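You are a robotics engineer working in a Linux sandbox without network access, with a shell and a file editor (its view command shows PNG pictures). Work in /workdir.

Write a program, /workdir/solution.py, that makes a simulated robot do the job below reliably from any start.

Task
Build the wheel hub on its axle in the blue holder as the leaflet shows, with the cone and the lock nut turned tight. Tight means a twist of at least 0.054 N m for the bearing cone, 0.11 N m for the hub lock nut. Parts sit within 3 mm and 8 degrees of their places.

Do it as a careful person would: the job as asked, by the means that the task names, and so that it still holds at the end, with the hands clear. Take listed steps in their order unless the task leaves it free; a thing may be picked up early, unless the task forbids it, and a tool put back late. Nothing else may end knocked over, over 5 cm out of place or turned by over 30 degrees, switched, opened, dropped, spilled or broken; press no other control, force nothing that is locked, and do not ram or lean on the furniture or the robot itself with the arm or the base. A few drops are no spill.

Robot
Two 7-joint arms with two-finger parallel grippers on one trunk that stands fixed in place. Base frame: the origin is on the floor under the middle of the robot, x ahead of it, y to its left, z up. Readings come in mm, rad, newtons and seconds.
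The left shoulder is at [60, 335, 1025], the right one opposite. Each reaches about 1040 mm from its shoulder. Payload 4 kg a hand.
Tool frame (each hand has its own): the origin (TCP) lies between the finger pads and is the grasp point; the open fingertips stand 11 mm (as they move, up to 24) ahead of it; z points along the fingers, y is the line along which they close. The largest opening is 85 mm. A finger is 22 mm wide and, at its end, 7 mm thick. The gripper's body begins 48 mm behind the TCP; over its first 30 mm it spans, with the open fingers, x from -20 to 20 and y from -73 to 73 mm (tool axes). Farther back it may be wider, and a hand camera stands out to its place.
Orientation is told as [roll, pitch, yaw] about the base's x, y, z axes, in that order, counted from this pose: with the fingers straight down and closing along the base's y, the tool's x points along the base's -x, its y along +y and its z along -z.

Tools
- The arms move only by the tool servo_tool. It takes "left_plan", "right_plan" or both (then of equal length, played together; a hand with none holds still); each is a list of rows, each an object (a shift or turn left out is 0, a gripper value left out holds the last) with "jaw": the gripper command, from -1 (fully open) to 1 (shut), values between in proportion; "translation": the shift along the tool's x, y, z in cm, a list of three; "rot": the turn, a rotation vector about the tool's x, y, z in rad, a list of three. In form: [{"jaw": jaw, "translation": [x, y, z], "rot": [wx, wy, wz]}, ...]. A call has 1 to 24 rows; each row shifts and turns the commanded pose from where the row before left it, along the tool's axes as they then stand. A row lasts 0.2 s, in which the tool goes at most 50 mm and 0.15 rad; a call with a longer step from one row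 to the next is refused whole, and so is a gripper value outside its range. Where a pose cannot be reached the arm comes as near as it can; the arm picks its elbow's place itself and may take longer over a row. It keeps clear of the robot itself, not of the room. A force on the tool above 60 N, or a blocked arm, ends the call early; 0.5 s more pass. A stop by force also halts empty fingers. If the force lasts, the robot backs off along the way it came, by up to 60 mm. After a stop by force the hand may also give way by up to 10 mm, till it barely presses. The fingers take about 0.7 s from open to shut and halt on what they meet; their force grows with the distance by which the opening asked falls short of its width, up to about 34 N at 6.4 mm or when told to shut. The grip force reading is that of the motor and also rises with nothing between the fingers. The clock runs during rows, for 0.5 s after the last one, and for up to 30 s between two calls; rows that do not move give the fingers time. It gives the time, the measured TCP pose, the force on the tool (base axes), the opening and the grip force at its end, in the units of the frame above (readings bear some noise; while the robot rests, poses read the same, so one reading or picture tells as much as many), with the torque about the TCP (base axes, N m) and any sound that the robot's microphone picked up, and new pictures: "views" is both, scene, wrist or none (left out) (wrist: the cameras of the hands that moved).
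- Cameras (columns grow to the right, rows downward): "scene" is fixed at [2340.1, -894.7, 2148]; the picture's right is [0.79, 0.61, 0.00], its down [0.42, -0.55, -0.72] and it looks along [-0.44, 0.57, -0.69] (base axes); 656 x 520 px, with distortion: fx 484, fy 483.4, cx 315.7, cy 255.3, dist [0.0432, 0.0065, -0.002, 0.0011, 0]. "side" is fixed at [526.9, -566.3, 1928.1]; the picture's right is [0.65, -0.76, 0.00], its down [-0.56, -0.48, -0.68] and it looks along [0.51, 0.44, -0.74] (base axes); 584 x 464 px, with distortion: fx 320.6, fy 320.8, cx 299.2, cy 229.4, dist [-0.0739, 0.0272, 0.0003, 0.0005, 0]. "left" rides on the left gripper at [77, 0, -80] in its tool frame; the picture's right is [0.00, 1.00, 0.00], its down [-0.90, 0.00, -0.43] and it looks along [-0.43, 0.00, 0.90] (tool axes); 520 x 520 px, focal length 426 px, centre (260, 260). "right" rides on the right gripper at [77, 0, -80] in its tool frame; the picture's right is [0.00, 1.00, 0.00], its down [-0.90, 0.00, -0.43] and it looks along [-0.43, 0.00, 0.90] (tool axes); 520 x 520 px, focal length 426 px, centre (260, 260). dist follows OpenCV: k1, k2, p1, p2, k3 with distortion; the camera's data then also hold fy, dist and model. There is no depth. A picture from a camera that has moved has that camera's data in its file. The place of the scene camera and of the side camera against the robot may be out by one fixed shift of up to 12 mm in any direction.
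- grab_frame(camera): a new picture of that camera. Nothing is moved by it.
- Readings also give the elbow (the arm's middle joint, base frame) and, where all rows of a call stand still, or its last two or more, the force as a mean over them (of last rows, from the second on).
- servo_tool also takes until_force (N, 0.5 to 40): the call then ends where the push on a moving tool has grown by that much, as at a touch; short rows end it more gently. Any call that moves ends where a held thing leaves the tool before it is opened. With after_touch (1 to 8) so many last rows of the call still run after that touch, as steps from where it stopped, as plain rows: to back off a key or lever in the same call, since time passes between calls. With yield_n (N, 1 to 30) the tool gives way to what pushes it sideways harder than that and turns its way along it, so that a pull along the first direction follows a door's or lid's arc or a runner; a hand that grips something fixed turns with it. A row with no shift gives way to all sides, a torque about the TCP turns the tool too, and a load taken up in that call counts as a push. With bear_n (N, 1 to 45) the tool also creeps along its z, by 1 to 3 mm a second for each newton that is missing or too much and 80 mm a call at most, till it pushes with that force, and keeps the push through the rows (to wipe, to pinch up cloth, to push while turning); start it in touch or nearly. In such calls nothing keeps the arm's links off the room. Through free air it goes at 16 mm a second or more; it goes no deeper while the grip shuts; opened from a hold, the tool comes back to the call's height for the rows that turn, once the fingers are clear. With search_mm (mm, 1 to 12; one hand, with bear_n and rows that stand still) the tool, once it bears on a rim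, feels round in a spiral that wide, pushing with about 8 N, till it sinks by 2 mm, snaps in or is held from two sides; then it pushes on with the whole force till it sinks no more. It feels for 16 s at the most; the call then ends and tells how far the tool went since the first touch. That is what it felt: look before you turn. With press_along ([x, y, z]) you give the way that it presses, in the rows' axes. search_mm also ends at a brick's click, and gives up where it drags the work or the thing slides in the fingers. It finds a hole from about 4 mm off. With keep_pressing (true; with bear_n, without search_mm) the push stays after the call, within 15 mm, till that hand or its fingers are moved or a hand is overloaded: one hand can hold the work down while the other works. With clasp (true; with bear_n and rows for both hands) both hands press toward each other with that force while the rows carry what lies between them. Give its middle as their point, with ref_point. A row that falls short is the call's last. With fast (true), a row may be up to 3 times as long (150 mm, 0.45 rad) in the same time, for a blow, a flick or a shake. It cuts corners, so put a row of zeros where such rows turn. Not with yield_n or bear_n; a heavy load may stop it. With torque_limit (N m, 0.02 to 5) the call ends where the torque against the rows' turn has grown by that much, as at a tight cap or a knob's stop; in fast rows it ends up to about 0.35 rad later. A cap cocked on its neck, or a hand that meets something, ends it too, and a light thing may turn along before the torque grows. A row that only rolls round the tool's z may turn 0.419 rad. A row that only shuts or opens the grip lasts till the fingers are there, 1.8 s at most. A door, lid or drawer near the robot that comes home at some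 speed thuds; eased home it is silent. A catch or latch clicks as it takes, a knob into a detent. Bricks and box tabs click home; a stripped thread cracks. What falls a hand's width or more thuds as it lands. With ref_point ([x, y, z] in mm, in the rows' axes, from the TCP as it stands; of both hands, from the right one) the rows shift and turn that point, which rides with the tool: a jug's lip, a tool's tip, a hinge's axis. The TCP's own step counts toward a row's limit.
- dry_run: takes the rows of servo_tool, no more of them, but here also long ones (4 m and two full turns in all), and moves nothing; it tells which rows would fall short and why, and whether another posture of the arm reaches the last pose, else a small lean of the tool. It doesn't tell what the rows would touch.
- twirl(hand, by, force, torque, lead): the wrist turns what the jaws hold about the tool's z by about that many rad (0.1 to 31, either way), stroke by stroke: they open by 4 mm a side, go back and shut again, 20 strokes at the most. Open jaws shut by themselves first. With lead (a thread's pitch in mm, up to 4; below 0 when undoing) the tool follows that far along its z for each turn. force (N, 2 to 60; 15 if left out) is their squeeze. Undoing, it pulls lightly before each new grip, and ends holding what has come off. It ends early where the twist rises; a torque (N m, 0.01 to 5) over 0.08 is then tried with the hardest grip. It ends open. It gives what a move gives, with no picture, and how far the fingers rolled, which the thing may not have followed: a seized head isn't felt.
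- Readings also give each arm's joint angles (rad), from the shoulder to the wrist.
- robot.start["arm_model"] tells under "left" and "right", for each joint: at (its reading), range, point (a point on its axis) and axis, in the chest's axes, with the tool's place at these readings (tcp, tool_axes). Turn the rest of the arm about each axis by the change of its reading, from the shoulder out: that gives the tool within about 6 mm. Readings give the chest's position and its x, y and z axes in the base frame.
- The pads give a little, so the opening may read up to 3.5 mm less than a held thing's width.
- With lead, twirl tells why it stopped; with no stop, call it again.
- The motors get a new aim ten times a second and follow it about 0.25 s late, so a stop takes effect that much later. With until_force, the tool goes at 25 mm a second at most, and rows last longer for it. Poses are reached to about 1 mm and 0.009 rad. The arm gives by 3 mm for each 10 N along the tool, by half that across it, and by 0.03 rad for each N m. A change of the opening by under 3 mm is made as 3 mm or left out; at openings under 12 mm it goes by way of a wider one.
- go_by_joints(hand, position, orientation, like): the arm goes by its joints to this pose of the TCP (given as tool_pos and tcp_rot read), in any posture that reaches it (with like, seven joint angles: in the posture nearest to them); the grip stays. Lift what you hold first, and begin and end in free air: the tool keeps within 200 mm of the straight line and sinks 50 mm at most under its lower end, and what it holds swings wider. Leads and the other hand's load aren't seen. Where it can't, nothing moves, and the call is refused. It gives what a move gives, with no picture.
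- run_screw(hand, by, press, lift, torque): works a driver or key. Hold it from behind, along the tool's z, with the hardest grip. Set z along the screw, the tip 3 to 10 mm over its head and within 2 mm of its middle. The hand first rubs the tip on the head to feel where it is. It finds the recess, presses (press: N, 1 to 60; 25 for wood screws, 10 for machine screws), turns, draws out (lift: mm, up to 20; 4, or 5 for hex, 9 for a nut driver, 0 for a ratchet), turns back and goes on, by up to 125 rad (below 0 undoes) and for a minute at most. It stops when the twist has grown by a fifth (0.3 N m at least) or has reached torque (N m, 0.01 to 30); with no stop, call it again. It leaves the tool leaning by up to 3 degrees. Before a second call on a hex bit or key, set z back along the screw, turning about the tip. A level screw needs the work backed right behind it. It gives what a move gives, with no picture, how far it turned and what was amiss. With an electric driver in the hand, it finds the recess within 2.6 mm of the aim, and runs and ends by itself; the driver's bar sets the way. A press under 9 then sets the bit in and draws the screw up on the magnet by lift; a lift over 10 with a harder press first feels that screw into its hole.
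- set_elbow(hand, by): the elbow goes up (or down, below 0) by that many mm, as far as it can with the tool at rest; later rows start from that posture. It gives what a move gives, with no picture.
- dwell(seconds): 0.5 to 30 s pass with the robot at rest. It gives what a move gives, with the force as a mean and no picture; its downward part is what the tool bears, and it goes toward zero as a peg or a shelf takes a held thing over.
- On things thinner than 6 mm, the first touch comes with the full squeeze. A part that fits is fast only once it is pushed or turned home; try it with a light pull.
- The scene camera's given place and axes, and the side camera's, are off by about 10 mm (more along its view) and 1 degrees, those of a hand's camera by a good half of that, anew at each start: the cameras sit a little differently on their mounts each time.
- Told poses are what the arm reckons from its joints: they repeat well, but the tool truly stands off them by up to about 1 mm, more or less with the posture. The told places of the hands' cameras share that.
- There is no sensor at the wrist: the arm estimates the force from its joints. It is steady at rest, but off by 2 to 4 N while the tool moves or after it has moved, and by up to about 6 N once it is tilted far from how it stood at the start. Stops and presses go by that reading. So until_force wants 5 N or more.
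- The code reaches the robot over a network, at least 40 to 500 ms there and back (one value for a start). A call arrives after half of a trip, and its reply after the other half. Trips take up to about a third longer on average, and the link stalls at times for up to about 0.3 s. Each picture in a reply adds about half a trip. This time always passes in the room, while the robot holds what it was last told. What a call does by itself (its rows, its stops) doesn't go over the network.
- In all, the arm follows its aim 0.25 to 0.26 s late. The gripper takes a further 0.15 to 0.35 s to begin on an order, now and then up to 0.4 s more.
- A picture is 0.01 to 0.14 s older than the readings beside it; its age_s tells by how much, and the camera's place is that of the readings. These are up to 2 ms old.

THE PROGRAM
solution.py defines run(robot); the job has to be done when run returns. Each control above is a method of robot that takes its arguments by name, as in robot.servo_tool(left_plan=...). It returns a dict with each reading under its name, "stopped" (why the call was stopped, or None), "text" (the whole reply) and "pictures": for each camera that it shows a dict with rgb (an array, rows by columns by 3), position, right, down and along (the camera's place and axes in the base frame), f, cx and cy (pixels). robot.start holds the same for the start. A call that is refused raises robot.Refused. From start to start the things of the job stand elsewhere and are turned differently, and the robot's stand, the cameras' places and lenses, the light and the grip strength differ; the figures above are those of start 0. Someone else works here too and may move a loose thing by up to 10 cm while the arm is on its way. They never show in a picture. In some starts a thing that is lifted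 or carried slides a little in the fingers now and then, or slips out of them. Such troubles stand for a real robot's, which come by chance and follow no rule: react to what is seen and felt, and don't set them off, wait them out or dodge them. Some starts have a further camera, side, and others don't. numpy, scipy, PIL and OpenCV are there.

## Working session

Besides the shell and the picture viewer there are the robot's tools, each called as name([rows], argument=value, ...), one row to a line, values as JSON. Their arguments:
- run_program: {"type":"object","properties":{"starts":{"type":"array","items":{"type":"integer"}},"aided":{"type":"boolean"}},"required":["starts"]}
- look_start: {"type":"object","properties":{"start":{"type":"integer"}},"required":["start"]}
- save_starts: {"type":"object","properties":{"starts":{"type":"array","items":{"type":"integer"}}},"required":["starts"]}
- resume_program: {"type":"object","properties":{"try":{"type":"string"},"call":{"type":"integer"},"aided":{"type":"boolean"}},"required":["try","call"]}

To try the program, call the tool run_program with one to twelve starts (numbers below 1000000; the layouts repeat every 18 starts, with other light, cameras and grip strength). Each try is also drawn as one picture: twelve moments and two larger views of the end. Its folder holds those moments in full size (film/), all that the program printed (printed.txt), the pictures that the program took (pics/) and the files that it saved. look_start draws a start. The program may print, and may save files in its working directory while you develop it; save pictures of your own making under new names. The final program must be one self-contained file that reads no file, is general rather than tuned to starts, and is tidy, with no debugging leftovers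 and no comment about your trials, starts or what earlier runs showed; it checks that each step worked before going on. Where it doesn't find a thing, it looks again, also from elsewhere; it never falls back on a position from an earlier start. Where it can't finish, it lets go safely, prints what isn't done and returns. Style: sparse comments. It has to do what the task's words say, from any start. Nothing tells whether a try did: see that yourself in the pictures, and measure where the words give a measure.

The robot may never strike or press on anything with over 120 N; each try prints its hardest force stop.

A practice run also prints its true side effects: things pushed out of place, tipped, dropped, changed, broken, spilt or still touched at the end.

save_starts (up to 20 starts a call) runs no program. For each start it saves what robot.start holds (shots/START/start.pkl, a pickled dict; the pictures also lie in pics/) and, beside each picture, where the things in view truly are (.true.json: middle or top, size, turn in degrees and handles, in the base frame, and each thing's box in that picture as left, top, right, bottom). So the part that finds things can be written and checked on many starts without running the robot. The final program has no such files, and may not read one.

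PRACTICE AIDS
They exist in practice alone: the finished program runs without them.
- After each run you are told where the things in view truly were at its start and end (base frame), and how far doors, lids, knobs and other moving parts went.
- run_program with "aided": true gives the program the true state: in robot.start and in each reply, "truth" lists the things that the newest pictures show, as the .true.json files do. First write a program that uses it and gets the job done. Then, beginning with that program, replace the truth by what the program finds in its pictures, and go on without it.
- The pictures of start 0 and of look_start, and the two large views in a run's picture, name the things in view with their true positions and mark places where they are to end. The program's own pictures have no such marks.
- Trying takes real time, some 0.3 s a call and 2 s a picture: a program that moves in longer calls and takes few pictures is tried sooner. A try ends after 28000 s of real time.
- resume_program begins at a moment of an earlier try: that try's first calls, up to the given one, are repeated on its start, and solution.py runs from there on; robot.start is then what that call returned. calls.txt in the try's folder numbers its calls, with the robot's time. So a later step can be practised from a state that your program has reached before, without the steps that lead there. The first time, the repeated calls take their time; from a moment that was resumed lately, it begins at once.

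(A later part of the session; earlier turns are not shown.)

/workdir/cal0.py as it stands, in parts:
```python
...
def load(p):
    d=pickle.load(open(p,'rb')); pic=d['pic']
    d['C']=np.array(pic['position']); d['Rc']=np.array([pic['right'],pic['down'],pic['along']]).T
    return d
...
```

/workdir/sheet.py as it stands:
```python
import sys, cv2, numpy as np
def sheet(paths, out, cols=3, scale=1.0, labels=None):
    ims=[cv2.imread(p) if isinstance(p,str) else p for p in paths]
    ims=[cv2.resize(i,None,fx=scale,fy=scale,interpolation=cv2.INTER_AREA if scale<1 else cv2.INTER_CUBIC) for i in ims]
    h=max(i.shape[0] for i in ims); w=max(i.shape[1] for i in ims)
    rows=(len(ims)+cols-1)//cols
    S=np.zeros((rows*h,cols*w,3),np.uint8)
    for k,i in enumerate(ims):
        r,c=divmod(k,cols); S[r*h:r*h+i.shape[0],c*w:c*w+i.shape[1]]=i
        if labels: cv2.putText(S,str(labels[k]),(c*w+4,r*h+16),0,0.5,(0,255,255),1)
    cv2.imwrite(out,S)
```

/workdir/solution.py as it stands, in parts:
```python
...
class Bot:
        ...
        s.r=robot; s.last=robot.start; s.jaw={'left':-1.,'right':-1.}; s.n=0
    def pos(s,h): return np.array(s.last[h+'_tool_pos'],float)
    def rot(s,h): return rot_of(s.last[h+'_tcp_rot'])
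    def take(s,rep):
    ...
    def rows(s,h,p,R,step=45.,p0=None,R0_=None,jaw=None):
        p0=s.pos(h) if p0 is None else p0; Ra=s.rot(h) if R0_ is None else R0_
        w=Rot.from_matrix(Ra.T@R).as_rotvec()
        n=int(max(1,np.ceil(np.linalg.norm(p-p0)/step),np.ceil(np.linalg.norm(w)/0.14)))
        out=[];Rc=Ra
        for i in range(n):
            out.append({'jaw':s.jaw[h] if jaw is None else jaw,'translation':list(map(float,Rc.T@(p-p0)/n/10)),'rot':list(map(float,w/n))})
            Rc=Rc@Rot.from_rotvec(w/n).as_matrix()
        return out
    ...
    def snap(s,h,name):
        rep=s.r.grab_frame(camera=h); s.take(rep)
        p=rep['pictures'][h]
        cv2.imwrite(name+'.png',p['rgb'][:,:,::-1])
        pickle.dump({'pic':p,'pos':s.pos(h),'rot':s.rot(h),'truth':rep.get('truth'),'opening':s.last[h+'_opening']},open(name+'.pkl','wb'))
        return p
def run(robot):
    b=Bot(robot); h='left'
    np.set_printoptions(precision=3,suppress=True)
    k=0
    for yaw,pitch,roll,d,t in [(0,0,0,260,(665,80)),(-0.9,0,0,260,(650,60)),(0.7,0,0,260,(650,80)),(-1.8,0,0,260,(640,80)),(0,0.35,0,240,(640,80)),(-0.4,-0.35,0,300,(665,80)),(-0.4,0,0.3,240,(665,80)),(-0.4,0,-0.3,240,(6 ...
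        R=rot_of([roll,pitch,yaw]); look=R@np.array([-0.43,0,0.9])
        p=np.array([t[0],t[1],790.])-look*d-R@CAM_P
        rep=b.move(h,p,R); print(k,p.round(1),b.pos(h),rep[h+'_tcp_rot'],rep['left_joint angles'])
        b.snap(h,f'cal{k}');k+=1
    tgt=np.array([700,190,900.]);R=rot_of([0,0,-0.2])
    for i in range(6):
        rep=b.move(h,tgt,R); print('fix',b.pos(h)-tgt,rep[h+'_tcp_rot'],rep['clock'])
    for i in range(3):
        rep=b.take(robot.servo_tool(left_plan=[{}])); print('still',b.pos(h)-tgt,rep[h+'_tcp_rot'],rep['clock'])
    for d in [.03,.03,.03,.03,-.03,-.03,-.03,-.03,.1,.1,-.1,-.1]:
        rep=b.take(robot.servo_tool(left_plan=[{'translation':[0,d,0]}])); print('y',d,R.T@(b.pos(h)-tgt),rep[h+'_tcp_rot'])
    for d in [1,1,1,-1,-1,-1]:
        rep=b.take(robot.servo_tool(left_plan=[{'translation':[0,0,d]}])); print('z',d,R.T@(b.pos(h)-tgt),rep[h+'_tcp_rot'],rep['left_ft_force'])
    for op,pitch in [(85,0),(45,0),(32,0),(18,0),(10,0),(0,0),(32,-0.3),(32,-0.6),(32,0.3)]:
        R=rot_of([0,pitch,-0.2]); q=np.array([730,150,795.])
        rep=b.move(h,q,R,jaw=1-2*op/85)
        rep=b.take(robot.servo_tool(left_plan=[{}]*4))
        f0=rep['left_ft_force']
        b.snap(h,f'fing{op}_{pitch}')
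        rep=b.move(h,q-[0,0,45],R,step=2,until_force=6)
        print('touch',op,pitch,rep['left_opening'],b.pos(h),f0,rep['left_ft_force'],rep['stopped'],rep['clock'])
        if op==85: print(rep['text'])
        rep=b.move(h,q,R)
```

View /workdir/v/a.png

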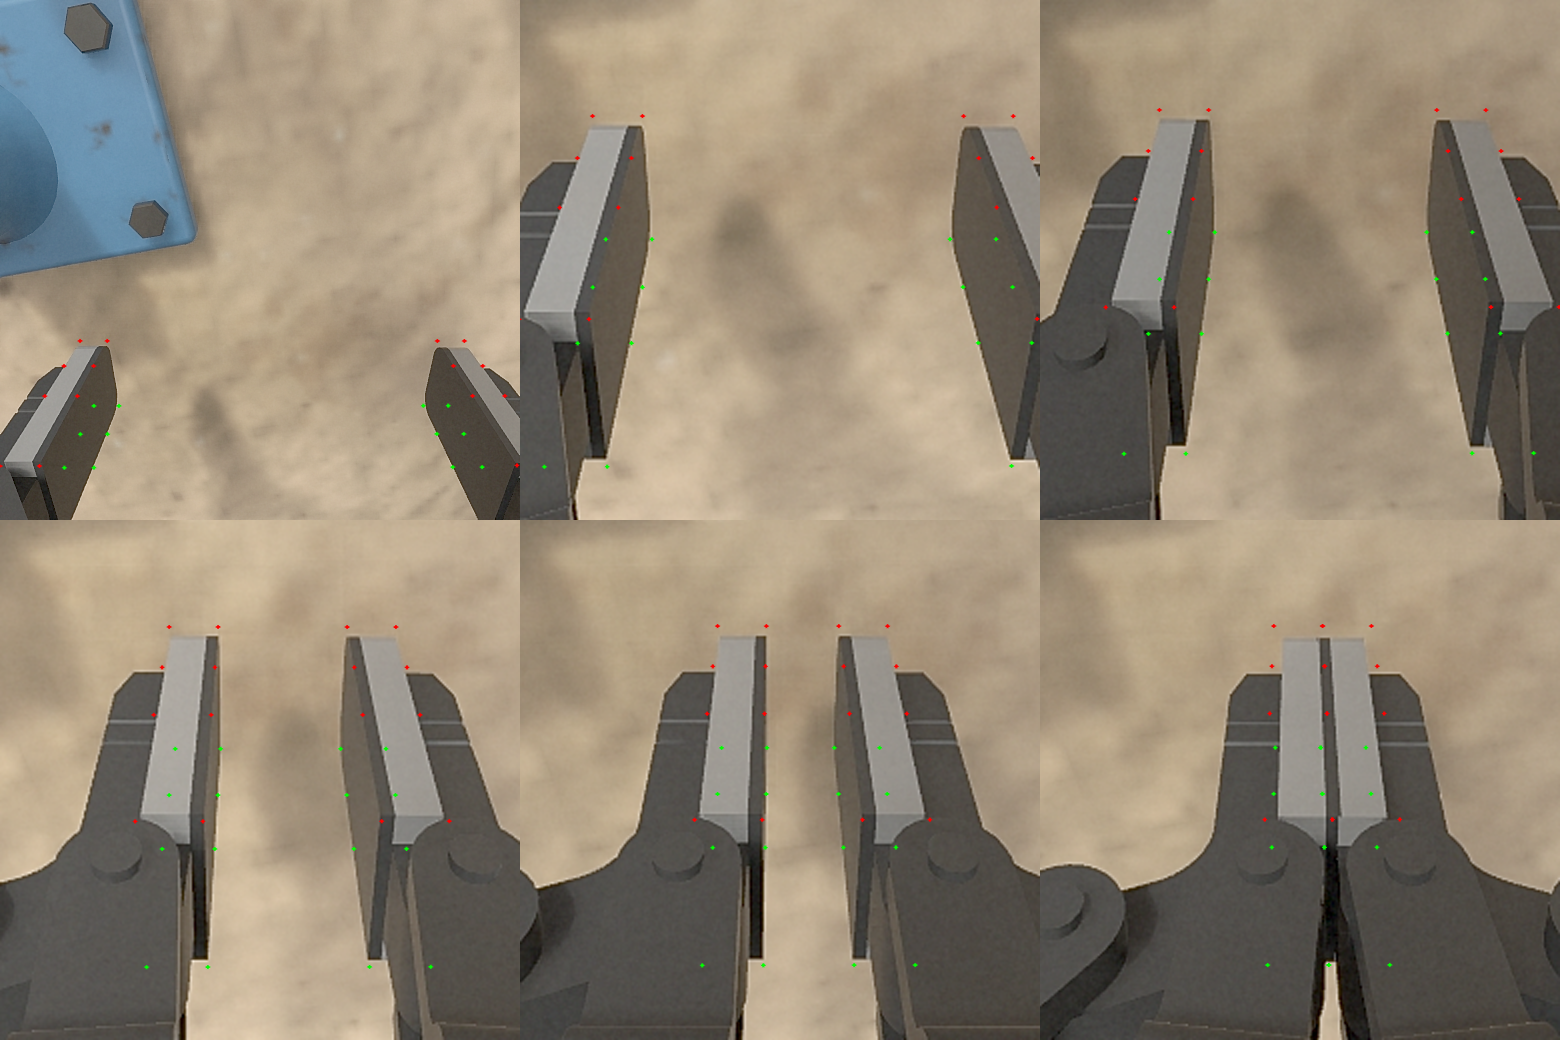

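```bash
cd /workdir; cat > m3.py <<'E'
import pickle,cv2,numpy as np,json
for s in range(18):
    d=pickle.load(open(f'shots/{s}/start.pkl','rb')); p=d['pictures']['left']
    hsv=cv2.cvtColor(p['rgb'],cv2.COLOR_RGB2HSV)
    m=((hsv[...,0]>95)&(hsv[...,0]<115)&(hsv[...,1]>90)).astype(np.uint8)
    n,l,st,c=cv2.connectedComponentsWithStats(m)
    R=np.array([p['right'],p['down'],p['along']]); out=[]
    for i in range(1,n):
        if st[i,4]<500: continue
        v,u=np.nonzero(l==i); r=np.c_[(u-260)/426,(v-260)/426,np.ones(len(u))]@R
        X=p['position']+r*((760-p['position'][2])/r[:,2])[:,None]
        (cx,cy),(w,h),a=cv2.minAreaRect(X[:,:2].astype(np.float32))
        out.append((round(cx),round(cy),round(w),round(h),round(a),'L',round(np.hypot(cx-60,cy-335)),'R',round(np.hypot(cx-60,cy+335))))
    t=json.load(open(f'shots/{s}/pics/000_left.true.json'))['things']
    far={x['name'].split()[-1]:(round(np.hypot(x['centre'][0]-60,x['centre'][1]-335)),round(np.hypot(x['centre'][0]-60,x['centre'][1]+335))) for x in t if x['name'].split()[-1] in('axle','shell','cone','nut')}
    print(s,out[:1] if len(out)==1 else sorted(out,key=lambda o:o[1])[:1],far)
E
python3 m3.py
```

```text
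0 [(662, 85, 86, 106, 0, 'L', 652, 'R', 734)] {'axle': (517, 767), 'shell': (762, 836), 'cone': (760, 708), 'nut': (745, 593)}
1 [(449, 487, 69, 109, 45, 'L', 418, 'R', 910)] {'axle': (302, 887), 'shell': (511, 1039), 'cone': (386, 953), 'nut': (624, 932)}
2 [(668, 129, 83, 106, 0, 'L', 642, 'R', 765)] {'axle': (543, 804), 'shell': (723, 884), 'cone': (626, 856), 'nut': (782, 658)}
3 [(670, 83, 109, 86, 90, 'L', 660, 'R', 740)] {'axle': (539, 764), 'shell': (544, 683), 'cone': (588, 617), 'nut': (784, 605)}
4 [(674, 134, 91, 108, 0, 'L', 646, 'R', 773)] {'axle': (589, 849), 'shell': (528, 708), 'cone': (588, 675), 'nut': (749, 637)}
5 [(667, 84, 105, 89, 89, 'L', 657, 'R', 738)] {'axle': (651, 843), 'shell': (546, 687), 'cone': (687, 761), 'nut': (847, 721)}
6 [(673, 79, 88, 108, 0, 'L', 664, 'R', 740)] {'axle': (516, 795), 'shell': (671, 879), 'cone': (547, 703), 'nut': (796, 630)}
7 [(477, 453, 66, 107, 44, 'L', 433, 'R', 892)] {'axle': (320, 821), 'shell': (522, 1023), 'cone': (599, 1008)}
8 [(663, 81, 107, 84, 90, 'L', 655, 'R', 732)] {'axle': (551, 796), 'shell': (749, 849), 'cone': (827, 652), 'nut': (777, 625)}
9 [(662, 75, 106, 87, 90, 'L', 656, 'R', 729)] {'axle': (547, 743), 'shell': (560, 648), 'cone': (633, 600), 'nut': (844, 702)}
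10 [(666, 82, 81, 108, 1, 'L', 657, 'R', 735)] {'axle': (589, 830), 'shell': (602, 610), 'cone': (686, 600), 'nut': (848, 719)}
11 [(671, 76, 82, 107, 1, 'L', 664, 'R', 737)] {'axle': (525, 787), 'shell': (761, 877), 'cone': (607, 645), 'nut': (812, 650)}
12 [(660, 88, 107, 83, 90, 'L', 649, 'R', 734)] {'axle': (526, 806), 'shell': (852, 802), 'cone': (775, 801), 'nut': (759, 587)}
13 [(472, 460, 67, 104, 44, 'L', 430, 'R', 895)] {'axle': (287, 853), 'shell': (476, 991), 'cone': (392, 800), 'nut': (638, 929)}
14 [(452, 483, 71, 112, 44, 'L', 419, 'R', 907)] {'axle': (305, 842), 'shell': (558, 1057), 'cone': (416, 885), 'nut': (517, 804)}
15 [(446, 497, 66, 106, 46, 'L', 419, 'R', 917)] {'axle': (310, 887), 'shell': (254, 904), 'cone': (643, 1033), 'nut': (569, 840)}
16 [(674, 84, 91, 109, 1, 'L', 664, 'R', 744)] {'axle': (553, 779), 'shell': (689, 825), 'cone': (871, 730), 'nut': (806, 658)}
17 [(672, 72, 90, 95, 0, 'L', 666, 'R', 735)] {'axle': (545, 693), 'shell': (780, 818), 'cone': (832, 737), 'nut': (737, 578)}
```

```bash
cd /workdir; cat > core.py <<'E'
import numpy as np
import cv2
from scipy.optimize import least_squares
from scipy.spatial.transform import Rotation

UP = np.array([0.0, 0.0, 1.0])
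DOWN_POSE = np.diag([-1.0, 1.0, -1.0])
CAM_AT = np.array([77.0, 0.0, -80.0])
CAM_AXES = np.array([[0, -0.9031, -0.4295], [1, 0, 0], [0, -0.4295, 0.9031]])


def turn(vector):
    return Rotation.from_rotvec(vector).as_matrix()


def attitude(yaw, tilt=0.0):
    """Tool axes; a tilt below 0 lowers the camera, one above 0 raises it."""
    return turn([0, 0, yaw]) @ turn([0, tilt, 0]) @ DOWN_POSE


def tip_ahead(opening):
    return float(np.interp(opening, [0, 18, 32, 45, 65, 85], [23.8, 23.6, 22.8, 21.2, 17.0, 10.5]))


class View:
    def __init__(self, picture, mount, opening):
        self.rgb = picture["rgb"]
        self.f = picture["f"]
        self.centre = np.array([picture["cx"], picture["cy"]], float)
        self.told_at = np.array(picture["position"], float)
        self.told_axes = np.array([picture["right"], picture["down"], picture["along"]], float).T
        self.tool_axes = Rotation.from_matrix(self.told_axes @ CAM_AXES.T).as_matrix()
        self.tcp = self.told_at - self.tool_axes @ CAM_AT
        self.opening = opening
        self.cache = {}
        self.remount(mount)

    def remount(self, mount):
        self.at = self.told_at + self.told_axes @ mount[:3]
        self.axes = self.told_axes @ turn(mount[3:6])

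    def project(self, points):
        q = (points - self.at) @ self.axes
        return self.centre + self.f * q[..., :2] / np.maximum(q[..., 2:], 1.0)

    def rays(self, pixels):
        xy = (np.asarray(pixels, float) - self.centre) / self.f
        return np.concatenate([xy, np.ones(xy.shape[:-1] + (1,))], -1) @ self.axes.T

    def on_plane(self, pixels, z):
        d = self.rays(pixels)
        return self.at + d * (z - self.at[2]) / d[..., 2:]

    def logs(self):
        """Log brightness and two log colour ratios."""
        if "logs" not in self.cache:
            r, g, b = np.moveaxis(np.log(self.rgb.astype(np.float32) + 12), -1, 0)
            self.cache["logs"] = np.dstack([(r + 2 * g + b) / 4, r - b, g - (r + b) / 2])
        return self.cache["logs"]

    def gradients(self, blur):
        if blur not in self.cache:
            im = cv2.GaussianBlur(self.logs() * np.float32([1, 1.5, 2]), (0, 0), blur)
            self.cache[blur] = [cv2.Sobel(im, -1, i, 1 - i, scale=np.hypot(blur, 1) * 2.5 / 8) for i in (1, 0)]
        return self.cache[blur]


def sample(image, uv):
    flat = uv.reshape(-1, 2).astype(np.float32)
    n = len(flat)
    flat = np.resize(flat, (-(-n // 1024), 1024, 2))
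    out = cv2.remap(image, flat, None, cv2.INTER_LINEAR)
    return out.reshape((-1,) + image.shape[2:])[:n].reshape(uv.shape[:-1] + image.shape[2:])


def circle(radius, z, n=48):
    a = np.arange(n) * 2 * np.pi / n
    c, s = np.cos(a), np.sin(a)
    return np.c_[radius * c, radius * s, np.full(n, z)], np.c_[-s, c, 0 * c]


def edge_score(view, points, tangents, places, blur, cap=0.3):
    """Mean edge strength across the outline, for each of the places."""
    uv = view.project(places[:, None] + points)
    t = view.project(places[:, None] + points + 0.2 * tangents) - uv
    t /= np.linalg.norm(t, axis=-1, keepdims=True) + 1e-9
    gx, gy = (sample(g, uv) for g in view.gradients(blur))
    across = np.linalg.norm(gx * t[..., 1:] - gy * t[..., :1], axis=-1)
    along = np.linalg.norm(gx * t[..., :1] + gy * t[..., 1:], axis=-1)
    e = np.maximum(across - along, 0)
    return (e / (e + cap)).mean(1)


def grid(span, step):
    axes = [np.arange(-round(s / step), round(s / step) + 1) * step for s in span]
    return np.stack(np.meshgrid(*axes, indexing="ij"), -1).reshape(-1, 3)


def locate(views, outline, guess, span):
    place = np.array(guess, float)
    span = np.array(span, float)
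    free = span > 0
    for step, blur in ((0.8, 1.6), (0.25, 0.8), (0.07, 0.8)):
        places = place + grid(span, step)
        score = sum(edge_score(v, *outline, places, blur) for v in views) / len(views)
        place = places[score.argmax()]
        span = free * step * 1.5
    return place, score.max()


def rings(*specs):
    parts = [circle(*s) for s in specs]
    return np.vstack([p for p, _ in parts]), np.vstack([t for _, t in parts])


class Arm:
    def __init__(self, robot, side):
        self.robot, self.side = robot, side
        self.mount = np.zeros(6)
        self.jaw = 1 - 2 * robot.start[side + "_opening"] / 85.3
        self.note(robot.start)
        self.resync()

    def note(self, reply):
        self.reply = reply
        self.pos = np.array(reply[self.side + "_tool_pos"], float)
        self.axes = Rotation.from_euler("xyz", reply[self.side + "_tcp_rot"]).as_matrix() @ DOWN_POSE
        self.opening = reply[self.side + "_opening"]
        self.force = np.array(reply[self.side + "_ft_force"], float)
        self.joints = np.array(reply[self.side + "_joint angles"], float)
        return reply

    def resync(self):
        self.aim, self.aim_axes = self.pos.copy(), self.axes.copy()

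    def rows(self, pos, axes, step):
        w = Rotation.from_matrix(self.aim_axes.T @ axes).as_rotvec()
        shift = pos - self.aim
        n = int(max(1, np.ceil(np.linalg.norm(shift) / step), np.ceil(np.linalg.norm(w) / 0.13)))
        return [{"jaw": self.jaw, "rot": (w / n).tolist(),
                 "translation": ((self.aim_axes @ turn(w * i / n)).T @ shift / n / 10).tolist()} for i in range(n)]

    def play(self, rows, **options):
        for i in range(0, len(rows), 24):
            self.note(self.robot.servo_tool(**{self.side + "_plan": rows[i:i + 24]}, **options))
            if self.reply["stopped"]:
                break
        return self.reply["stopped"]

    def move(self, pos, axes=None, step=40.0, rest=0, **options):
        pos = np.array(pos, float)
        axes = self.aim_axes if axes is None else axes
        stopped = self.play(self.rows(pos, axes, step) + [{"jaw": self.jaw}] * rest, **options)
        self.aim, self.aim_axes = pos, axes
        if stopped or np.linalg.norm(self.pos - pos) > 4:
            self.resync()
        return stopped

    def grip(self, opening):
        self.jaw = float(np.clip(1 - 2 * opening / 85.0, -1, 1))
        self.play([{"jaw": self.jaw}] * 3)
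        return self.opening

    def look(self):
        self.play([{"jaw": self.jaw}] * 2)
        picture = self.robot.grab_frame(camera=self.side)["pictures"][self.side]
        return View(picture, self.mount, self.opening)
E
cat > dev.py <<'E'

import pickle
np.set_printoptions(precision=2,suppress=True,linewidth=200)
def keep(v,name):
    cv2.imwrite(name+'.png',v.rgb[:,:,::-1]); c=v.cache; v.cache={}
    pickle.dump(dict(v.__dict__),open(name+'.pkl','wb')); v.cache=c
    return v
def lookat(a,t,dist,tilt,yaw,name):
    R=attitude(yaw,tilt); a.move(np.array(t,float)-R@CAM_AXES[:,2]*dist-R@CAM_AT,R)
    return keep(a.look(),name)
def truth(robot,*names):
    t=robot.grab_frame(camera='scene').get('truth')
    if isinstance(t,dict): t=t['things']
    for x in t:
        if any(n in x['name'] for n in names): print('   T',x['name'],x['centre'],x['yaw'],x['tilt'],x['foot_top_z'])
def say(a,tag):
    print(tag,a.pos,'aim',a.aim,'F',a.force,'op',a.opening,a.reply.get(a.side+'_grip_force'),'t',a.reply['clock'],(a.reply['stopped'] or '')[:70],[l for l in a.reply['text'].split('\n') if not l.startswith(('left','right','chest','head','clock','stopped'))])
XL=np.array([-3.7,0.8,-0.3,0.007,0.0048,-0.001])
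E
cat > e4.py <<'E'
def run(robot):
    L=Arm(robot,'left'); R=Arm(robot,'right'); L.mount=XL
    L.move([560,40,960],attitude(0)); L.grip(40)
    Rr=turn([1.1,0,0])@attitude(-np.pi/2)
    Rr=attitude(np.pi/2,-1.1)
    for k,c in enumerate([[520,-260,1040]]):
        R.move(np.array(c)-Rr@CAM_AT,Rr); say(R,'r'); keep(R.look(),f'grip{k}')
    L.move([560,40,960],attitude(1.57)); keep(R.look(),'grip1')
    L.move([560,40,960],attitude(3.14)); keep(R.look(),'grip2')
    R.move([450,-300,1100],attitude(0))
    L.move([600,120,1020],attitude(0))
    v1=lookat(L,[665,80,795],150,0.1,0,'h0'); v2=lookat(L,[665,80,795],150,-0.2,0.8,'h1')
    for v in ([v1],[v2],[v1,v2]):
        print('holder',locate(v,rings((6.5,0),(5,-1.5)),[665,81,795],[4,4,4 if len(v)>1 else 0]))
    L.move([600,120,1020],attitude(0))
    v1=lookat(L,[586,219,906],150,0.3,0,'a0'); v2=lookat(L,[586,219,906],150,-0.1,0.8,'a1')
    for v in ([v1],[v2],[v1,v2]):
        print('axle',locate(v,rings((4.2,0)),[586,220,906],[4,4,4 if len(v)>1 else 0]))
E
cat core.py dev.py e4.py > solution.py
```

```text
(no output)
```

run_program(starts=[3], aided=true)

```text
start 3: the program ran to its end; ended at 40 s after 27 calls; force stops 0; side effects: none; picture: runs/005_start3/film.png
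truly, at the start (base frame, mm): hub axle middle [586.0, 219.0, 833.0], turned -96.0 degrees; dust ring middle [618.0, -77.0, 770.0], turned -102.0 degrees; ball cage middle [667.0, -88.0, 771.0], turned -102.0 degrees; hub shell middle [563.0, 127.0, 783.0], turned 154.0 degrees; ball cage middle [656.0, -137.0, 771.0], turned -102.0 degrees; dust ring middle [607.0, -126.0, 770.0], turned -102.0 degrees; brass spacer middle [597.0, -175.0, 770.0], turned -102.0 degrees; bearing cone middle [560.0, 26.0, 761.0], turned 83.0 degrees; hub lock nut middle [646.0, -186.0, 772.0], turned -102.0 degrees; axle block middle [586.0, 219.0, 764.0], turned -96.0 degrees; hub parts board middle [656.0, -137.0, 762.0], turned -102.0 degrees; leaflet middle [688.0, 522.0, 883.0], turned -77.0 degrees; hand brush middle [750.0, -350.0, 789.0], turned 5.0 degrees
truly, at the end (base frame, mm): hub axle middle [586.0, 219.0, 833.0], turned -96.0 degrees; dust ring middle [618.0, -77.0, 770.0], turned -102.0 degrees; ball cage middle [667.0, -88.0, 771.0], turned -102.0 degrees; hub shell middle [563.0, 127.0, 783.0], turned 154.0 degrees; ball cage middle [656.0, -137.0, 771.0], turned -102.0 degrees; dust ring middle [607.0, -126.0, 770.0], turned -102.0 degrees; brass spacer middle [597.0, -175.0, 770.0], turned -102.0 degrees; bearing cone middle [560.0, 26.0, 761.0], turned 83.0 degrees; hub lock nut middle [646.0, -186.0, 772.0], turned -102.0 degrees; axle block middle [586.0, 219.0, 764.0], turned -96.0 degrees; leaflet middle [688.0, 522.0, 883.0], turned -77.0 degrees; hub parts board middle [656.0, -137.0, 762.0], turned -102.0 degrees; hand brush middle [750.0, -350.0, 789.0], turned 5.0 degrees
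r [ 511.5 -172.5 1072.6] aim [ 511.5 -172.5 1072.6] F [ 0.1  2.  -1.5] op 85.3 0.1 t 6.9  []
holder (array([664.93,  81.48, 795.  ]), np.float64(0.5384074500453261))
holder (array([664.82,  81.18, 795.  ]), np.float64(0.5578475765037513))
holder (array([665.  ,  81.43, 794.64]), np.float64(0.5413871821288273))
axle (array([586.73, 220.25, 906.  ]), np.float64(0.7118935444533037))
axle (array([586.07, 220.  , 906.  ]), np.float64(0.6269138815043146))
axle (array([586.73, 220.48, 904.61]), np.float64(0.663760453031695))
```

```bash
cd /workdir; cat > off.py <<'E'
import pickle, glob, json, cv2, numpy as np
from core import *
from sheet import sheet
np.set_printoptions(precision=2,suppress=True,linewidth=200)
def ld(p):
    v=View.__new__(View); v.__dict__.update(pickle.load(open(p,'rb'))); return v
def bgr(v,g=1): return (255*(v.rgb[:,:,::-1]/255.)**g).astype(np.uint8)
def rect(v,o,a,b,ur,vr,s=8,grid=5,g=0.7):
    x=np.arange(ur[0],ur[1],1/s); y=np.arange(vr[1],vr[0],-1/s)
    X=np.array(o,float)+x[None,:,None]*np.array(a,float)+y[:,None,None]*np.array(b,float)
    uv=v.project(X).astype(np.float32)
    im=cv2.remap(bgr(v,g),uv[...,0],uv[...,1],cv2.INTER_CUBIC); ov=im.copy()
    for t in np.arange(np.ceil(ur[0]/grid)*grid,ur[1],grid):
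        k=int(round((t-ur[0])*s)); cv2.line(ov,(k,0),(k,im.shape[0]),(0,255,0),1); cv2.putText(im,str(int(t)),(k+1,10),0,0.35,(0,0,255),1)
    for t in np.arange(np.ceil(vr[0]/grid)*grid,vr[1],grid):
        k=int(round((vr[1]-t)*s)); cv2.line(ov,(0,k),(im.shape[1],k),(0,255,0),1); cv2.putText(im,str(int(t)),(0,k-1),0,0.35,(0,0,255),1)
    return cv2.addWeighted(im,0.75,ov,0.25,0)
def side(v,c,ur,vr,s=8,grid=5):
    w=np.array([c[0],c[1],0])-v.at; w[2]=0; w/=np.linalg.norm(w)
    return rect(v,[c[0],c[1],0],[w[1],-w[0],0],[0,0,1],ur,vr,s,grid)
def top(v,c,r,s=8,grid=5): return rect(v,c,[0,-1,0],[1,0,0],(-r,r),(-r,r),s,grid)
def last(): return sorted(glob.glob('runs/*'))[-1]
E
python3 -c "
from off import *
r=last()
ims=[side(ld(f'{r}/grip{k}.pkl'),(560,40),(-140,140),(920,1220),1.9,20) for k in range(3)]
sheet(ims,'v/a.png',3); print(ld(f'{r}/grip0.pkl').at)
"
```

```text
[ 484.3 -278.5 1055.5]
```

View /workdir/v/a.png

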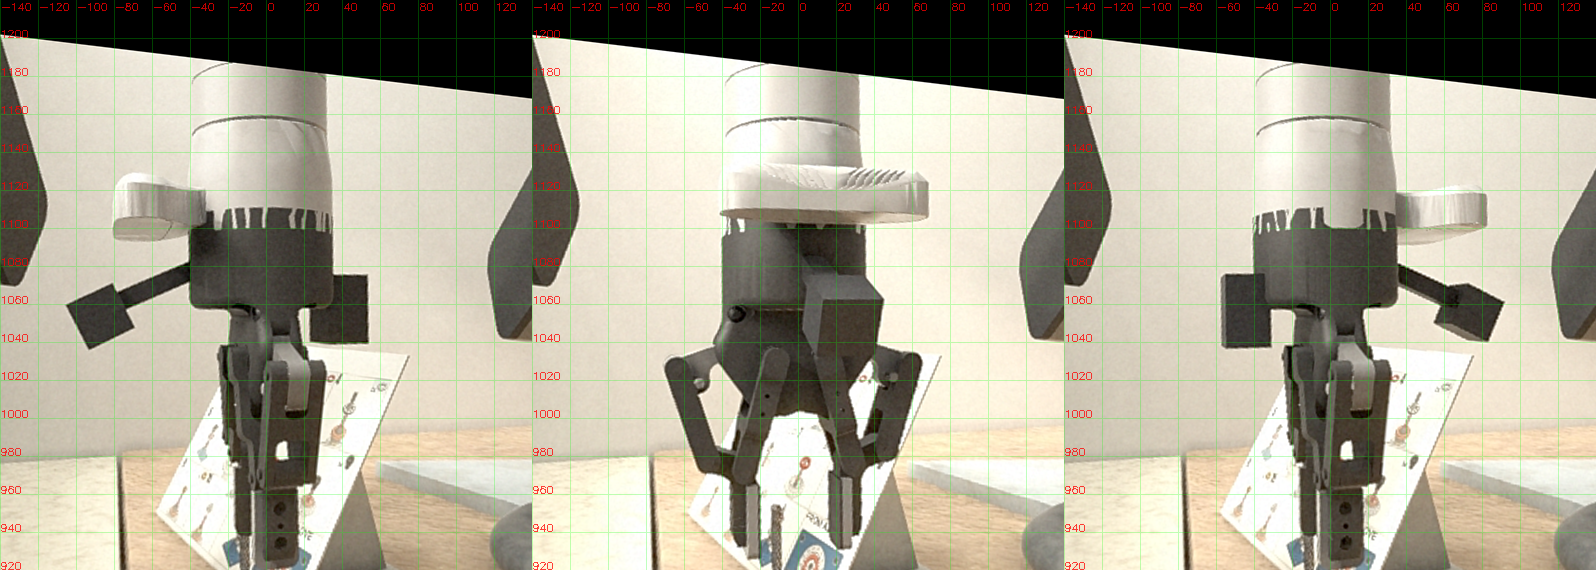

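```bash
cd /workdir
cat > e5.py <<'E'
H=np.array([664.9,81.4,794.7])
def radial(p): return np.arctan2(p[1]-335,p[0]-60)
def run(robot):
    L=Arm(robot,'left'); R=Arm(robot,'right'); L.mount=XL
    R.move([380,-450,1100])
    L.move([520,200,1020],attitude(1.4)); L.move([560,200,1000],attitude(np.radians(174))); L.grip(30)
    A=np.array([586.6,220.3,905.])
    L.move(A+[0,0,40],rest=2); L.move(A+[0,0,-3],step=15,rest=2); say(L,'at axle')
    L.grip(0); say(L,'grip'); off=A-L.pos
    L.move(L.aim+[0,0,25],step=5); say(L,'up'); L.move(L.aim+[0,0,50])
    truth(robot,'axle'); keep(L.look(),'held')
    tip=off+[0,0,-146]
    L.move([H[0]-tip[0],H[1]-tip[1],L.aim[2]],attitude(np.pi),step=20)
    L.move(H-tip+[0,0,3],step=10,rest=2); say(L,'above'); truth(robot,'axle'); keep(L.look(),'above')
    L.move(H-tip+[0,0,-21],step=1.5,until_force=10); say(L,'in'); print(L.pos+tip-H); truth(robot,'axle')
    L.grip(30); L.move(L.aim+[0,0,45],step=15); truth(robot,'axle')
    print('CALLS done')
E
cat core.py dev.py e5.py > solution.py
```

```text
(no output)
```

run_program(starts=[3], aided=true)

```text
start 3: the program ran to its end; ended at 30 s after 22 calls; force stops 0; side effects: none; picture: runs/006_start3/film.png
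truly, at the start (base frame, mm): hub axle middle [586.0, 219.0, 833.0], turned -96.0 degrees; dust ring middle [618.0, -77.0, 770.0], turned -102.0 degrees; ball cage middle [667.0, -88.0, 771.0], turned -102.0 degrees; hub shell middle [563.0, 127.0, 783.0], turned 154.0 degrees; ball cage middle [656.0, -137.0, 771.0], turned -102.0 degrees; dust ring middle [607.0, -126.0, 770.0], turned -102.0 degrees; brass spacer middle [597.0, -175.0, 770.0], turned -102.0 degrees; bearing cone middle [560.0, 26.0, 761.0], turned 83.0 degrees; hub lock nut middle [646.0, -186.0, 772.0], turned -102.0 degrees; axle block middle [586.0, 219.0, 764.0], turned -96.0 degrees; hub parts board middle [656.0, -137.0, 762.0], turned -102.0 degrees; leaflet middle [688.0, 522.0, 883.0], turned -77.0 degrees; hand brush middle [750.0, -350.0, 789.0], turned 5.0 degrees
truly, at the end (base frame, mm): hub axle middle [665.0, 80.0, 850.0], turned -90.0 degrees; dust ring middle [618.0, -77.0, 770.0], turned -102.0 degrees; ball cage middle [667.0, -88.0, 771.0], turned -102.0 degrees; hub shell middle [563.0, 127.0, 783.0], turned 154.0 degrees; ball cage middle [656.0, -137.0, 771.0], turned -102.0 degrees; dust ring middle [607.0, -126.0, 770.0], turned -102.0 degrees; brass spacer middle [597.0, -175.0, 770.0], turned -102.0 degrees; bearing cone middle [560.0, 26.0, 761.0], turned 83.0 degrees; hub lock nut middle [646.0, -186.0, 772.0], turned -102.0 degrees; axle block middle [586.0, 219.0, 764.0], turned -96.0 degrees; hub parts board middle [656.0, -137.0, 762.0], turned -102.0 degrees
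at axle [586.4 220.5 903.1] aim [586.6 220.3 902. ] F [-1.3 -1.   0.2] op 30.4 0.1 t 13.0  []
grip [586.4 220.4 903.2] aim [586.6 220.3 902. ] F [-1.3 -1.3  0.4] op 8.8 30.2 t 14.8  []
up [586.8 220.6 927.9] aim [586.6 220.3 927. ] F [-1.5 -0.8 -3.5] op 8.8 30.4 t 16.3  []
   T hub axle [587.0, 220.0, 908.0] -96.0 0 [835.0, 981.0]
   T axle block [586.0, 219.0, 764.0] -96.0 0 [750.0, 777.0]
above [664.7  81.3 942.5] aim [664.7  81.5 941.9] F [-2.1 -2.8 -2.3] op 8.8 30.8 t 22.3  []
   T hub axle [664.0, 81.0, 873.0] -90.0 0 [799.0, 946.0]
   T axle block [586.0, 219.0, 764.0] -96.0 0 [750.0, 777.0]
in [665.1  81.  920. ] aim [664.7  81.5 917.9] F [-0.3 -3.6  2.7] op 8.8 30.9 t 27.1  []
[  0.4  -0.5 -18.9]
   T hub axle [665.0, 81.0, 850.0] -90.0 0 [777.0, 923.0]
   T axle block [586.0, 219.0, 764.0] -96.0 0 [750.0, 777.0]
   T hub axle [665.0, 80.0, 850.0] -90.0 0 [777.0, 923.0]
   T axle block [586.0, 219.0, 764.0] -96.0 0 [750.0, 777.0]
CALLS done
```

```bash
cd /workdir; cat > x1.py <<'E'
H=np.array([664.9,81.4,794.0]); B=H[2]-17
def radial(p): return np.arctan2(p[1]-335,p[0]-60)
def pick(L,P,outline,width,name,tilt=0.47,xc=-3,d=5,below=2.5,yaw=None):
    P=np.array(P,float); R=attitude(radial(P)+np.pi if yaw is None else yaw,tilt)
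    g=np.array([xc,0,tip_ahead(width)-d])
    L.jaw=1-2*(width+12)/85
    L.move(np.r_[L.aim[:2],960]); L.move(np.r_[(P-R@g)[:2],L.aim[2]-(0 if np.hypot(*(P[:2]-[60,335]))<780 else 30)],R)
    L.move(P-R@g+[0,0,35],R); v=keep(L.look(),name+'_0')
    P,s=locate([v],outline,P,[4,4,0]); print(name,'at',P,s)
    C=P-[0,0,below]
    L.move(C-R@g,step=10,rest=2); say(L,' down')
    L.grip(0); say(L,' grip'); off=L.axes.T@(C-L.pos); print(' off',off)
    L.move(L.aim+[0,0,12],step=4); L.move(L.aim+[0,0,60]); keep(L.look(),name+'_1')
    L.move(np.r_[L.aim[:2]-(L.aim[:2]-[60,335])*0.1,970])
    return off
def place(L,off,width,seat,name,tilt=0.47,half=2.5,force=8,over=1.5):
    R=attitude(radial(H)+np.pi,tilt); o=R@off
    L.move(np.r_[H[:2],B+146+half+25]-o,R); L.move(np.r_[H[:2],B+146+half+3]-o,R,step=10); keep(L.look(),name+'_2'); say(L,' over')
    if seat+20<140: L.move(np.r_[H[:2],B+seat+half+14]-o,step=6,until_force=10); say(L,' near')
    L.move(np.r_[H[:2],B+seat+half-over]-o,step=1,until_force=force); say(L,' seat'); print(' part at',L.pos+L.axes@off-np.r_[H[:2],B+half]); keep(L.look(),name+'_3')
    truth(L.robot,name[:4])
    L.grip(width+12); L.move(L.aim+R@[0,0,-30],step=10); truth(L.robot,name[:4]); keep(L.look(),name+'_4')
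    L.move(L.aim+R@[0,0,-50]); L.move(np.r_[L.aim[:2],980])
def start(robot):
    L=Arm(robot,'left'); L.mount=XL; return L
E
cat > e6.py <<'E'
def run(robot):
    L=start(robot)
    off=pick(L,[618,-76,772],rings((16,0),(8.6,0)),32,'ring1'); place(L,off,32,37,'ring1')
    off=pick(L,[667,-87,771],rings((14,0)),28,'cage1',below=0); place(L,off,28,42.5,'cage1',half=3.5)
    truth(robot,'ring','cage','axle')
E
cat core.py dev.py x1.py e6.py > solution.py; tail -3 runs/006_start3/calls.txt
```

```text
20 28.9 s servo_tool
21 30.1 s servo_tool
22 30.1 s grab_frame
```

resume_program(try="runs/006_start3", call=21, aided=true)

```text
start 3: the program ran to its end; ended at 98 s after 57 calls; force stops 0; side effects: none; picture: runs/007_start3/film.png
truly, at the start (base frame, mm): hub axle middle [586.0, 219.0, 833.0], turned -96.0 degrees; dust ring middle [618.0, -77.0, 770.0], turned -102.0 degrees; ball cage middle [667.0, -88.0, 771.0], turned -102.0 degrees; hub shell middle [563.0, 127.0, 783.0], turned 154.0 degrees; ball cage middle [656.0, -137.0, 771.0], turned -102.0 degrees; dust ring middle [607.0, -126.0, 770.0], turned -102.0 degrees; brass spacer middle [597.0, -175.0, 770.0], turned -102.0 degrees; bearing cone middle [560.0, 26.0, 761.0], turned 83.0 degrees; hub lock nut middle [646.0, -186.0, 772.0], turned -102.0 degrees; axle block middle [586.0, 219.0, 764.0], turned -96.0 degrees; hub parts board middle [656.0, -137.0, 762.0], turned -102.0 degrees; leaflet middle [688.0, 522.0, 883.0], turned -77.0 degrees; hand brush middle [750.0, -350.0, 789.0], turned 5.0 degrees
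truly, at the end (base frame, mm): hub axle middle [666.0, 80.0, 850.0], turned -90.0 degrees; dust ring middle [666.0, 80.0, 816.0], turned -88.0 degrees; ball cage middle [665.0, 80.0, 823.0], turned -88.0 degrees; hub shell middle [563.0, 127.0, 783.0], turned 154.0 degrees; ball cage middle [656.0, -136.0, 771.0], turned -102.0 degrees; dust ring middle [608.0, -126.0, 770.0], turned -102.0 degrees; brass spacer middle [597.0, -174.0, 770.0], turned -102.0 degrees; bearing cone middle [560.0, 26.0, 761.0], turned 83.0 degrees; hub lock nut middle [646.0, -185.0, 772.0], turned -102.0 degrees; axle block middle [586.0, 219.0, 764.0], turned -96.0 degrees; hub parts board middle [657.0, -136.0, 762.0], turned -102.0 degrees
ring1 at [618.18 -76.14 772.  ] 0.7950845001431414
 down [613.6 -72.7 785.9] aim [613.84 -72.95 786.73] F [ 0.6 -1.3  0.6] op 43.7 0.0 t 38.9  []
 grip [613.7 -72.7 786. ] aim [613.84 -72.95 786.73] F [ 0.7 -1.1  0.8] op 31.7 31.2 t 40.5  []
 off [-2.4   0.15 17.27]
 over [659.4  83.  944.1] aim [659.72  83.74 944.99] F [-1.8 -1.5 -0.5] op 31.7 30.5 t 48.8  []
 near [659.   83.6 847.2] aim [659.72  83.74 846.99] F [ 0.8 -0.8  0.9] op 31.7 31.0 t 53.3  []
 seat [660.   83.1 831.9] aim [659.72  83.74 831.49] F [ 0.7 -3.5 -0.3] op 31.7 31.2 t 57.1  []
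 part at [ 0.32 -0.59 35.92]
   T dust ring [665.0, 81.0, 817.0] -89.0 0 [814.0, 819.0]
   T dust ring [607.0, -126.0, 770.0] -102.0 0 [768.0, 773.0]
   T bearing cone [560.0, 26.0, 761.0] 83.0 0 [750.0, 772.0]
   T dust ring [665.0, 81.0, 816.0] -89.0 0 [814.0, 819.0]
   T dust ring [607.0, -126.0, 770.0] -102.0 0 [768.0, 773.0]
   T bearing cone [560.0, 26.0, 761.0] 83.0 0 [750.0, 772.0]
cage1 at [666.93 -86.06 771.  ] 0.5489618460521658
 down [663.1 -83.2 788.4] aim [662.42 -82.93 788.43] F [-0.6 -1.2  0.7] op 40.3 0.0 t 72.7  []
 grip [663.1 -83.2 788.7] aim [662.42 -82.93 788.43] F [-1.  -1.3  1.3] op 27.6 31.4 t 74.3  []
 off [-3.74  0.26 17.95]
 over [661.2  83.4 947.7] aim [660.58  83.49 947.19] F [-0.9 -1.3 -0.9] op 27.6 30.9 t 82.3  []
 near [661.4  82.9 854.4] aim [660.58  83.49 854.69] F [ 1.  -1.  -1.1] op 27.6 30.6 t 86.6  []
 seat [661.9  82.5 844.5] aim [661.9  82.5 844.5] F [-2.2 -0.3 -0.6] op 27.6 31.1 t 90.5 stopped in row 16 (left hand): the force on the tool changed by as muc []
 part at [ 1.35 -0.93 46.3 ]
   T ball cage [667.0, 80.0, 828.0] -92.0 0 [824.0, 831.0]
   T ball cage [656.0, -136.0, 771.0] -102.0 0 [768.0, 775.0]
   T ball cage [665.0, 80.0, 823.0] -88.0 3 [819.0, 827.0]
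   T ball cage [656.0, -136.0, 771.0] -102.0 0 [768.0, 775.0]
   T hub axle [666.0, 80.0, 850.0] -90.0 0 [777.0, 923.0]
   T dust ring [666.0, 80.0, 816.0] -88.0 0 [814.0, 819.0]
   T ball cage [665.0, 80.0, 823.0] -88.0 3 [819.0, 827.0]
   T ball cage [656.0, -136.0, 771.0] -102.0 0 [768.0, 775.0]
   T dust ring [608.0, -126.0, 770.0] -102.0 0 [768.0, 773.0]
   T bearing cone [560.0, 26.0, 761.0] 83.0 0 [750.0, 772.0]
   T axle block [586.0, 219.0, 764.0] -96.0 0 [750.0, 777.0]
```

```bash
cd /workdir; cat > e7.py <<'E'
def run(robot):
    L=start(robot)
    off=pick(L,[563,128.5,815],rings((18.5,0),(16.5,0),(28,-9)),56,'shell',tilt=0.2,xc=0,d=12,below=10.5,yaw=np.pi)
    L.move(np.r_[L.aim[:2]-[30,0],1010])
    R=attitude(radial(H)+np.pi,0.2); o=R@off-[0,0,55.5]
    L.move(np.r_[H[:2],B+146+10]-o,R); say(L,' over'); truth(robot,'shell'); keep(L.look(),'shell_2')
    L.move(np.r_[H[:2],B+55]-o,step=5,until_force=10); say(L,' near');truth(robot,'shell')
    L.move(np.r_[H[:2],B+36]-o,step=1,until_force=8); say(L,' seat'); print(L.pos+o-np.r_[H[:2],B]); truth(robot,'shell','cage'); keep(L.look(),'shell_3')
    L.grip(70); L.move(L.aim+[0,0,70],step=15); truth(robot,'shell','cage','ring')
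    off=pick(L,[657,-135,771],rings((14,0)),28,'cage2',below=0); place(L,off,28,105,'cage2',half=3.5)
    off=pick(L,[608,-125,772],rings((16,0),(8.6,0)),32,'ring2'); place(L,off,32,105,'ring2')
    truth(robot,'ring','cage','axle','shell')
    lookat(L,np.r_[H[:2],885],150,-0.6,0,'side')
E
cat core.py dev.py x1.py e7.py > solution.py; tail -3 runs/007_start3/calls.txt
```

```text
76 96.6 s servo_tool
77 97.5 s servo_tool
78 97.6 s grab_frame
```

resume_program(try="runs/007_start3", call=77, aided=true)

```text
start 3: the program ran to its end; ended at 199 s after 86 calls; force stops 0; side effects: none; picture: runs/008_start3/film.png
truly, at the start (base frame, mm): hub axle middle [586.0, 219.0, 833.0], turned -96.0 degrees; dust ring middle [618.0, -77.0, 770.0], turned -102.0 degrees; ball cage middle [667.0, -88.0, 771.0], turned -102.0 degrees; hub shell middle [563.0, 127.0, 783.0], turned 154.0 degrees; ball cage middle [656.0, -137.0, 771.0], turned -102.0 degrees; dust ring middle [607.0, -126.0, 770.0], turned -102.0 degrees; brass spacer middle [597.0, -175.0, 770.0], turned -102.0 degrees; bearing cone middle [560.0, 26.0, 761.0], turned 83.0 degrees; hub lock nut middle [646.0, -186.0, 772.0], turned -102.0 degrees; axle block middle [586.0, 219.0, 764.0], turned -96.0 degrees; hub parts board middle [656.0, -137.0, 762.0], turned -102.0 degrees; leaflet middle [688.0, 522.0, 883.0], turned -77.0 degrees; hand brush middle [750.0, -350.0, 789.0], turned 5.0 degrees
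truly, at the end (base frame, mm): hub axle middle [666.0, 80.0, 850.0], turned -90.0 degrees; hub shell middle [666.0, 80.0, 850.0], turned 132.0 degrees; ball cage middle [666.0, 80.0, 876.0], turned -90.0 degrees; dust ring middle [665.0, 80.0, 883.0], turned -82.0 degrees; brass spacer middle [597.0, -174.0, 770.0], turned -102.0 degrees; bearing cone middle [560.0, 26.0, 761.0], turned 83.0 degrees; hub lock nut middle [646.0, -185.0, 772.0], turned -102.0 degrees; axle block middle [586.0, 219.0, 764.0], turned -96.0 degrees; hub parts board middle [657.0, -136.0, 762.0], turned -102.0 degrees
 -0.49 38.31]
   T ball cage [666.0, 80.0, 823.0] -88.0 0 [820.0, 827.0]
   T hub shell [666.0, 81.0, 850.0] 132.0 0 [816.0, 883.0]
   T ball cage [656.0, -136.0, 771.0] -102.0 0 [768.0, 775.0]
   T hub shell [665.0, 80.0, 850.0] 132.0 0 [817.0, 883.0]
   T ball cage [656.0, -136.0, 771.0] -102.0 0 [768.0, 775.0]
   T dust ring [608.0, -126.0, 770.0] -102.0 0 [768.0, 773.0]
   T bearing cone [560.0, 26.0, 761.0] 83.0 0 [750.0, 772.0]
cage2 at [ 656.38 -134.89  771.  ] 0.551248319611784
 down [ 652.  -131.6  788.4] aim [ 652.07 -131.49  788.43] F [ 1.5 -0.7 -0.5] op 39.5 0.0 t 136.5  []
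 grip [ 652.1 -131.6  788.5] aim [ 652.07 -131.49  788.43] F [ 1.5 -0.6 -0.2] op 28.1 30.9 t 138.1  []
 off [-3.   -0.05 18.07]
 over [659.7  83.1 946.9] aim [659.81  83.48 946.97] F [ 0.8 -1.6 -1.2] op 28.1 30.4 t 148.0  []
 near [659.4  83.1 916.6] aim [659.81  83.48 916.97] F [-1.1 -1.8 -1.4] op 28.1 30.9 t 149.8  []
 seat [660.1  82.8 908.3] aim [660.1  82.8 908.3] F [-0.7 -1.2 -0.7] op 28.1 30.6 t 154.1 stopped in row 16 (left hand): the force on the tool changed by as muc []
 part at [  0.39  -0.68 110.36]
   T ball cage [666.0, 80.0, 891.0] -87.0 0 [887.0, 895.0]
   T ball cage [666.0, 80.0, 876.0] -90.0 0 [873.0, 880.0]
ring2 at [ 607.75 -124.38  772.  ] 0.7499859785098465
 down [ 602.5 -120.7  786.4] aim [ 603.62 -120.92  786.73] F [ 0.4 -1.8 -1.4] op 43.7 0.0 t 168.3  []
 grip [ 602.5 -120.7  786.6] aim [ 603.62 -120.92  786.73] F [ 0.4 -1.9 -1.3] op 32.0 30.8 t 169.9  []
 off [-1.88 -0.65 18.15]
 over [659.2  83.7 944.6] aim [658.62  83.33 945.54] F [ 0.4 -0.2  0.2] op 32.0 30.1 t 179.8  []
 near [658.4  83.4 915. ] aim [658.62  83.33 915.54] F [-0.1 -0.2 -0.9] op 32.0 30.7 t 181.6  []
 seat [659.5  83.2 907.9] aim [659.5  83.2 907.9] F [-2.3 -1.4 -0.7] op 32.0 30.8 t 185.6 stopped in row 16 (left hand): the force on the tool changed by as muc []
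 part at [  0.87  -0.17 111.36]
   T dust ring [665.0, 81.0, 892.0] -85.0 0 [889.0, 894.0]
   T bearing cone [560.0, 26.0, 761.0] 83.0 0 [750.0, 772.0]
   T dust ring [665.0, 80.0, 883.0] -82.0 0 [880.0, 885.0]
   T bearing cone [560.0, 26.0, 761.0] 83.0 0 [750.0, 772.0]
   T hub axle [666.0, 80.0, 850.0] -90.0 0 [777.0, 923.0]
   T hub shell [666.0, 80.0, 850.0] 132.0 0 [817.0, 883.0]
   T ball cage [666.0, 80.0, 876.0] -90.0 0 [873.0, 880.0]
   T dust ring [665.0, 80.0, 883.0] -82.0 0 [880.0, 885.0]
   T bearing cone [560.0, 26.0, 761.0] 83.0 0 [750.0, 772.0]
   T axle block [586.0, 219.0, 764.0] -96.0 0 [750.0, 777.0]
```

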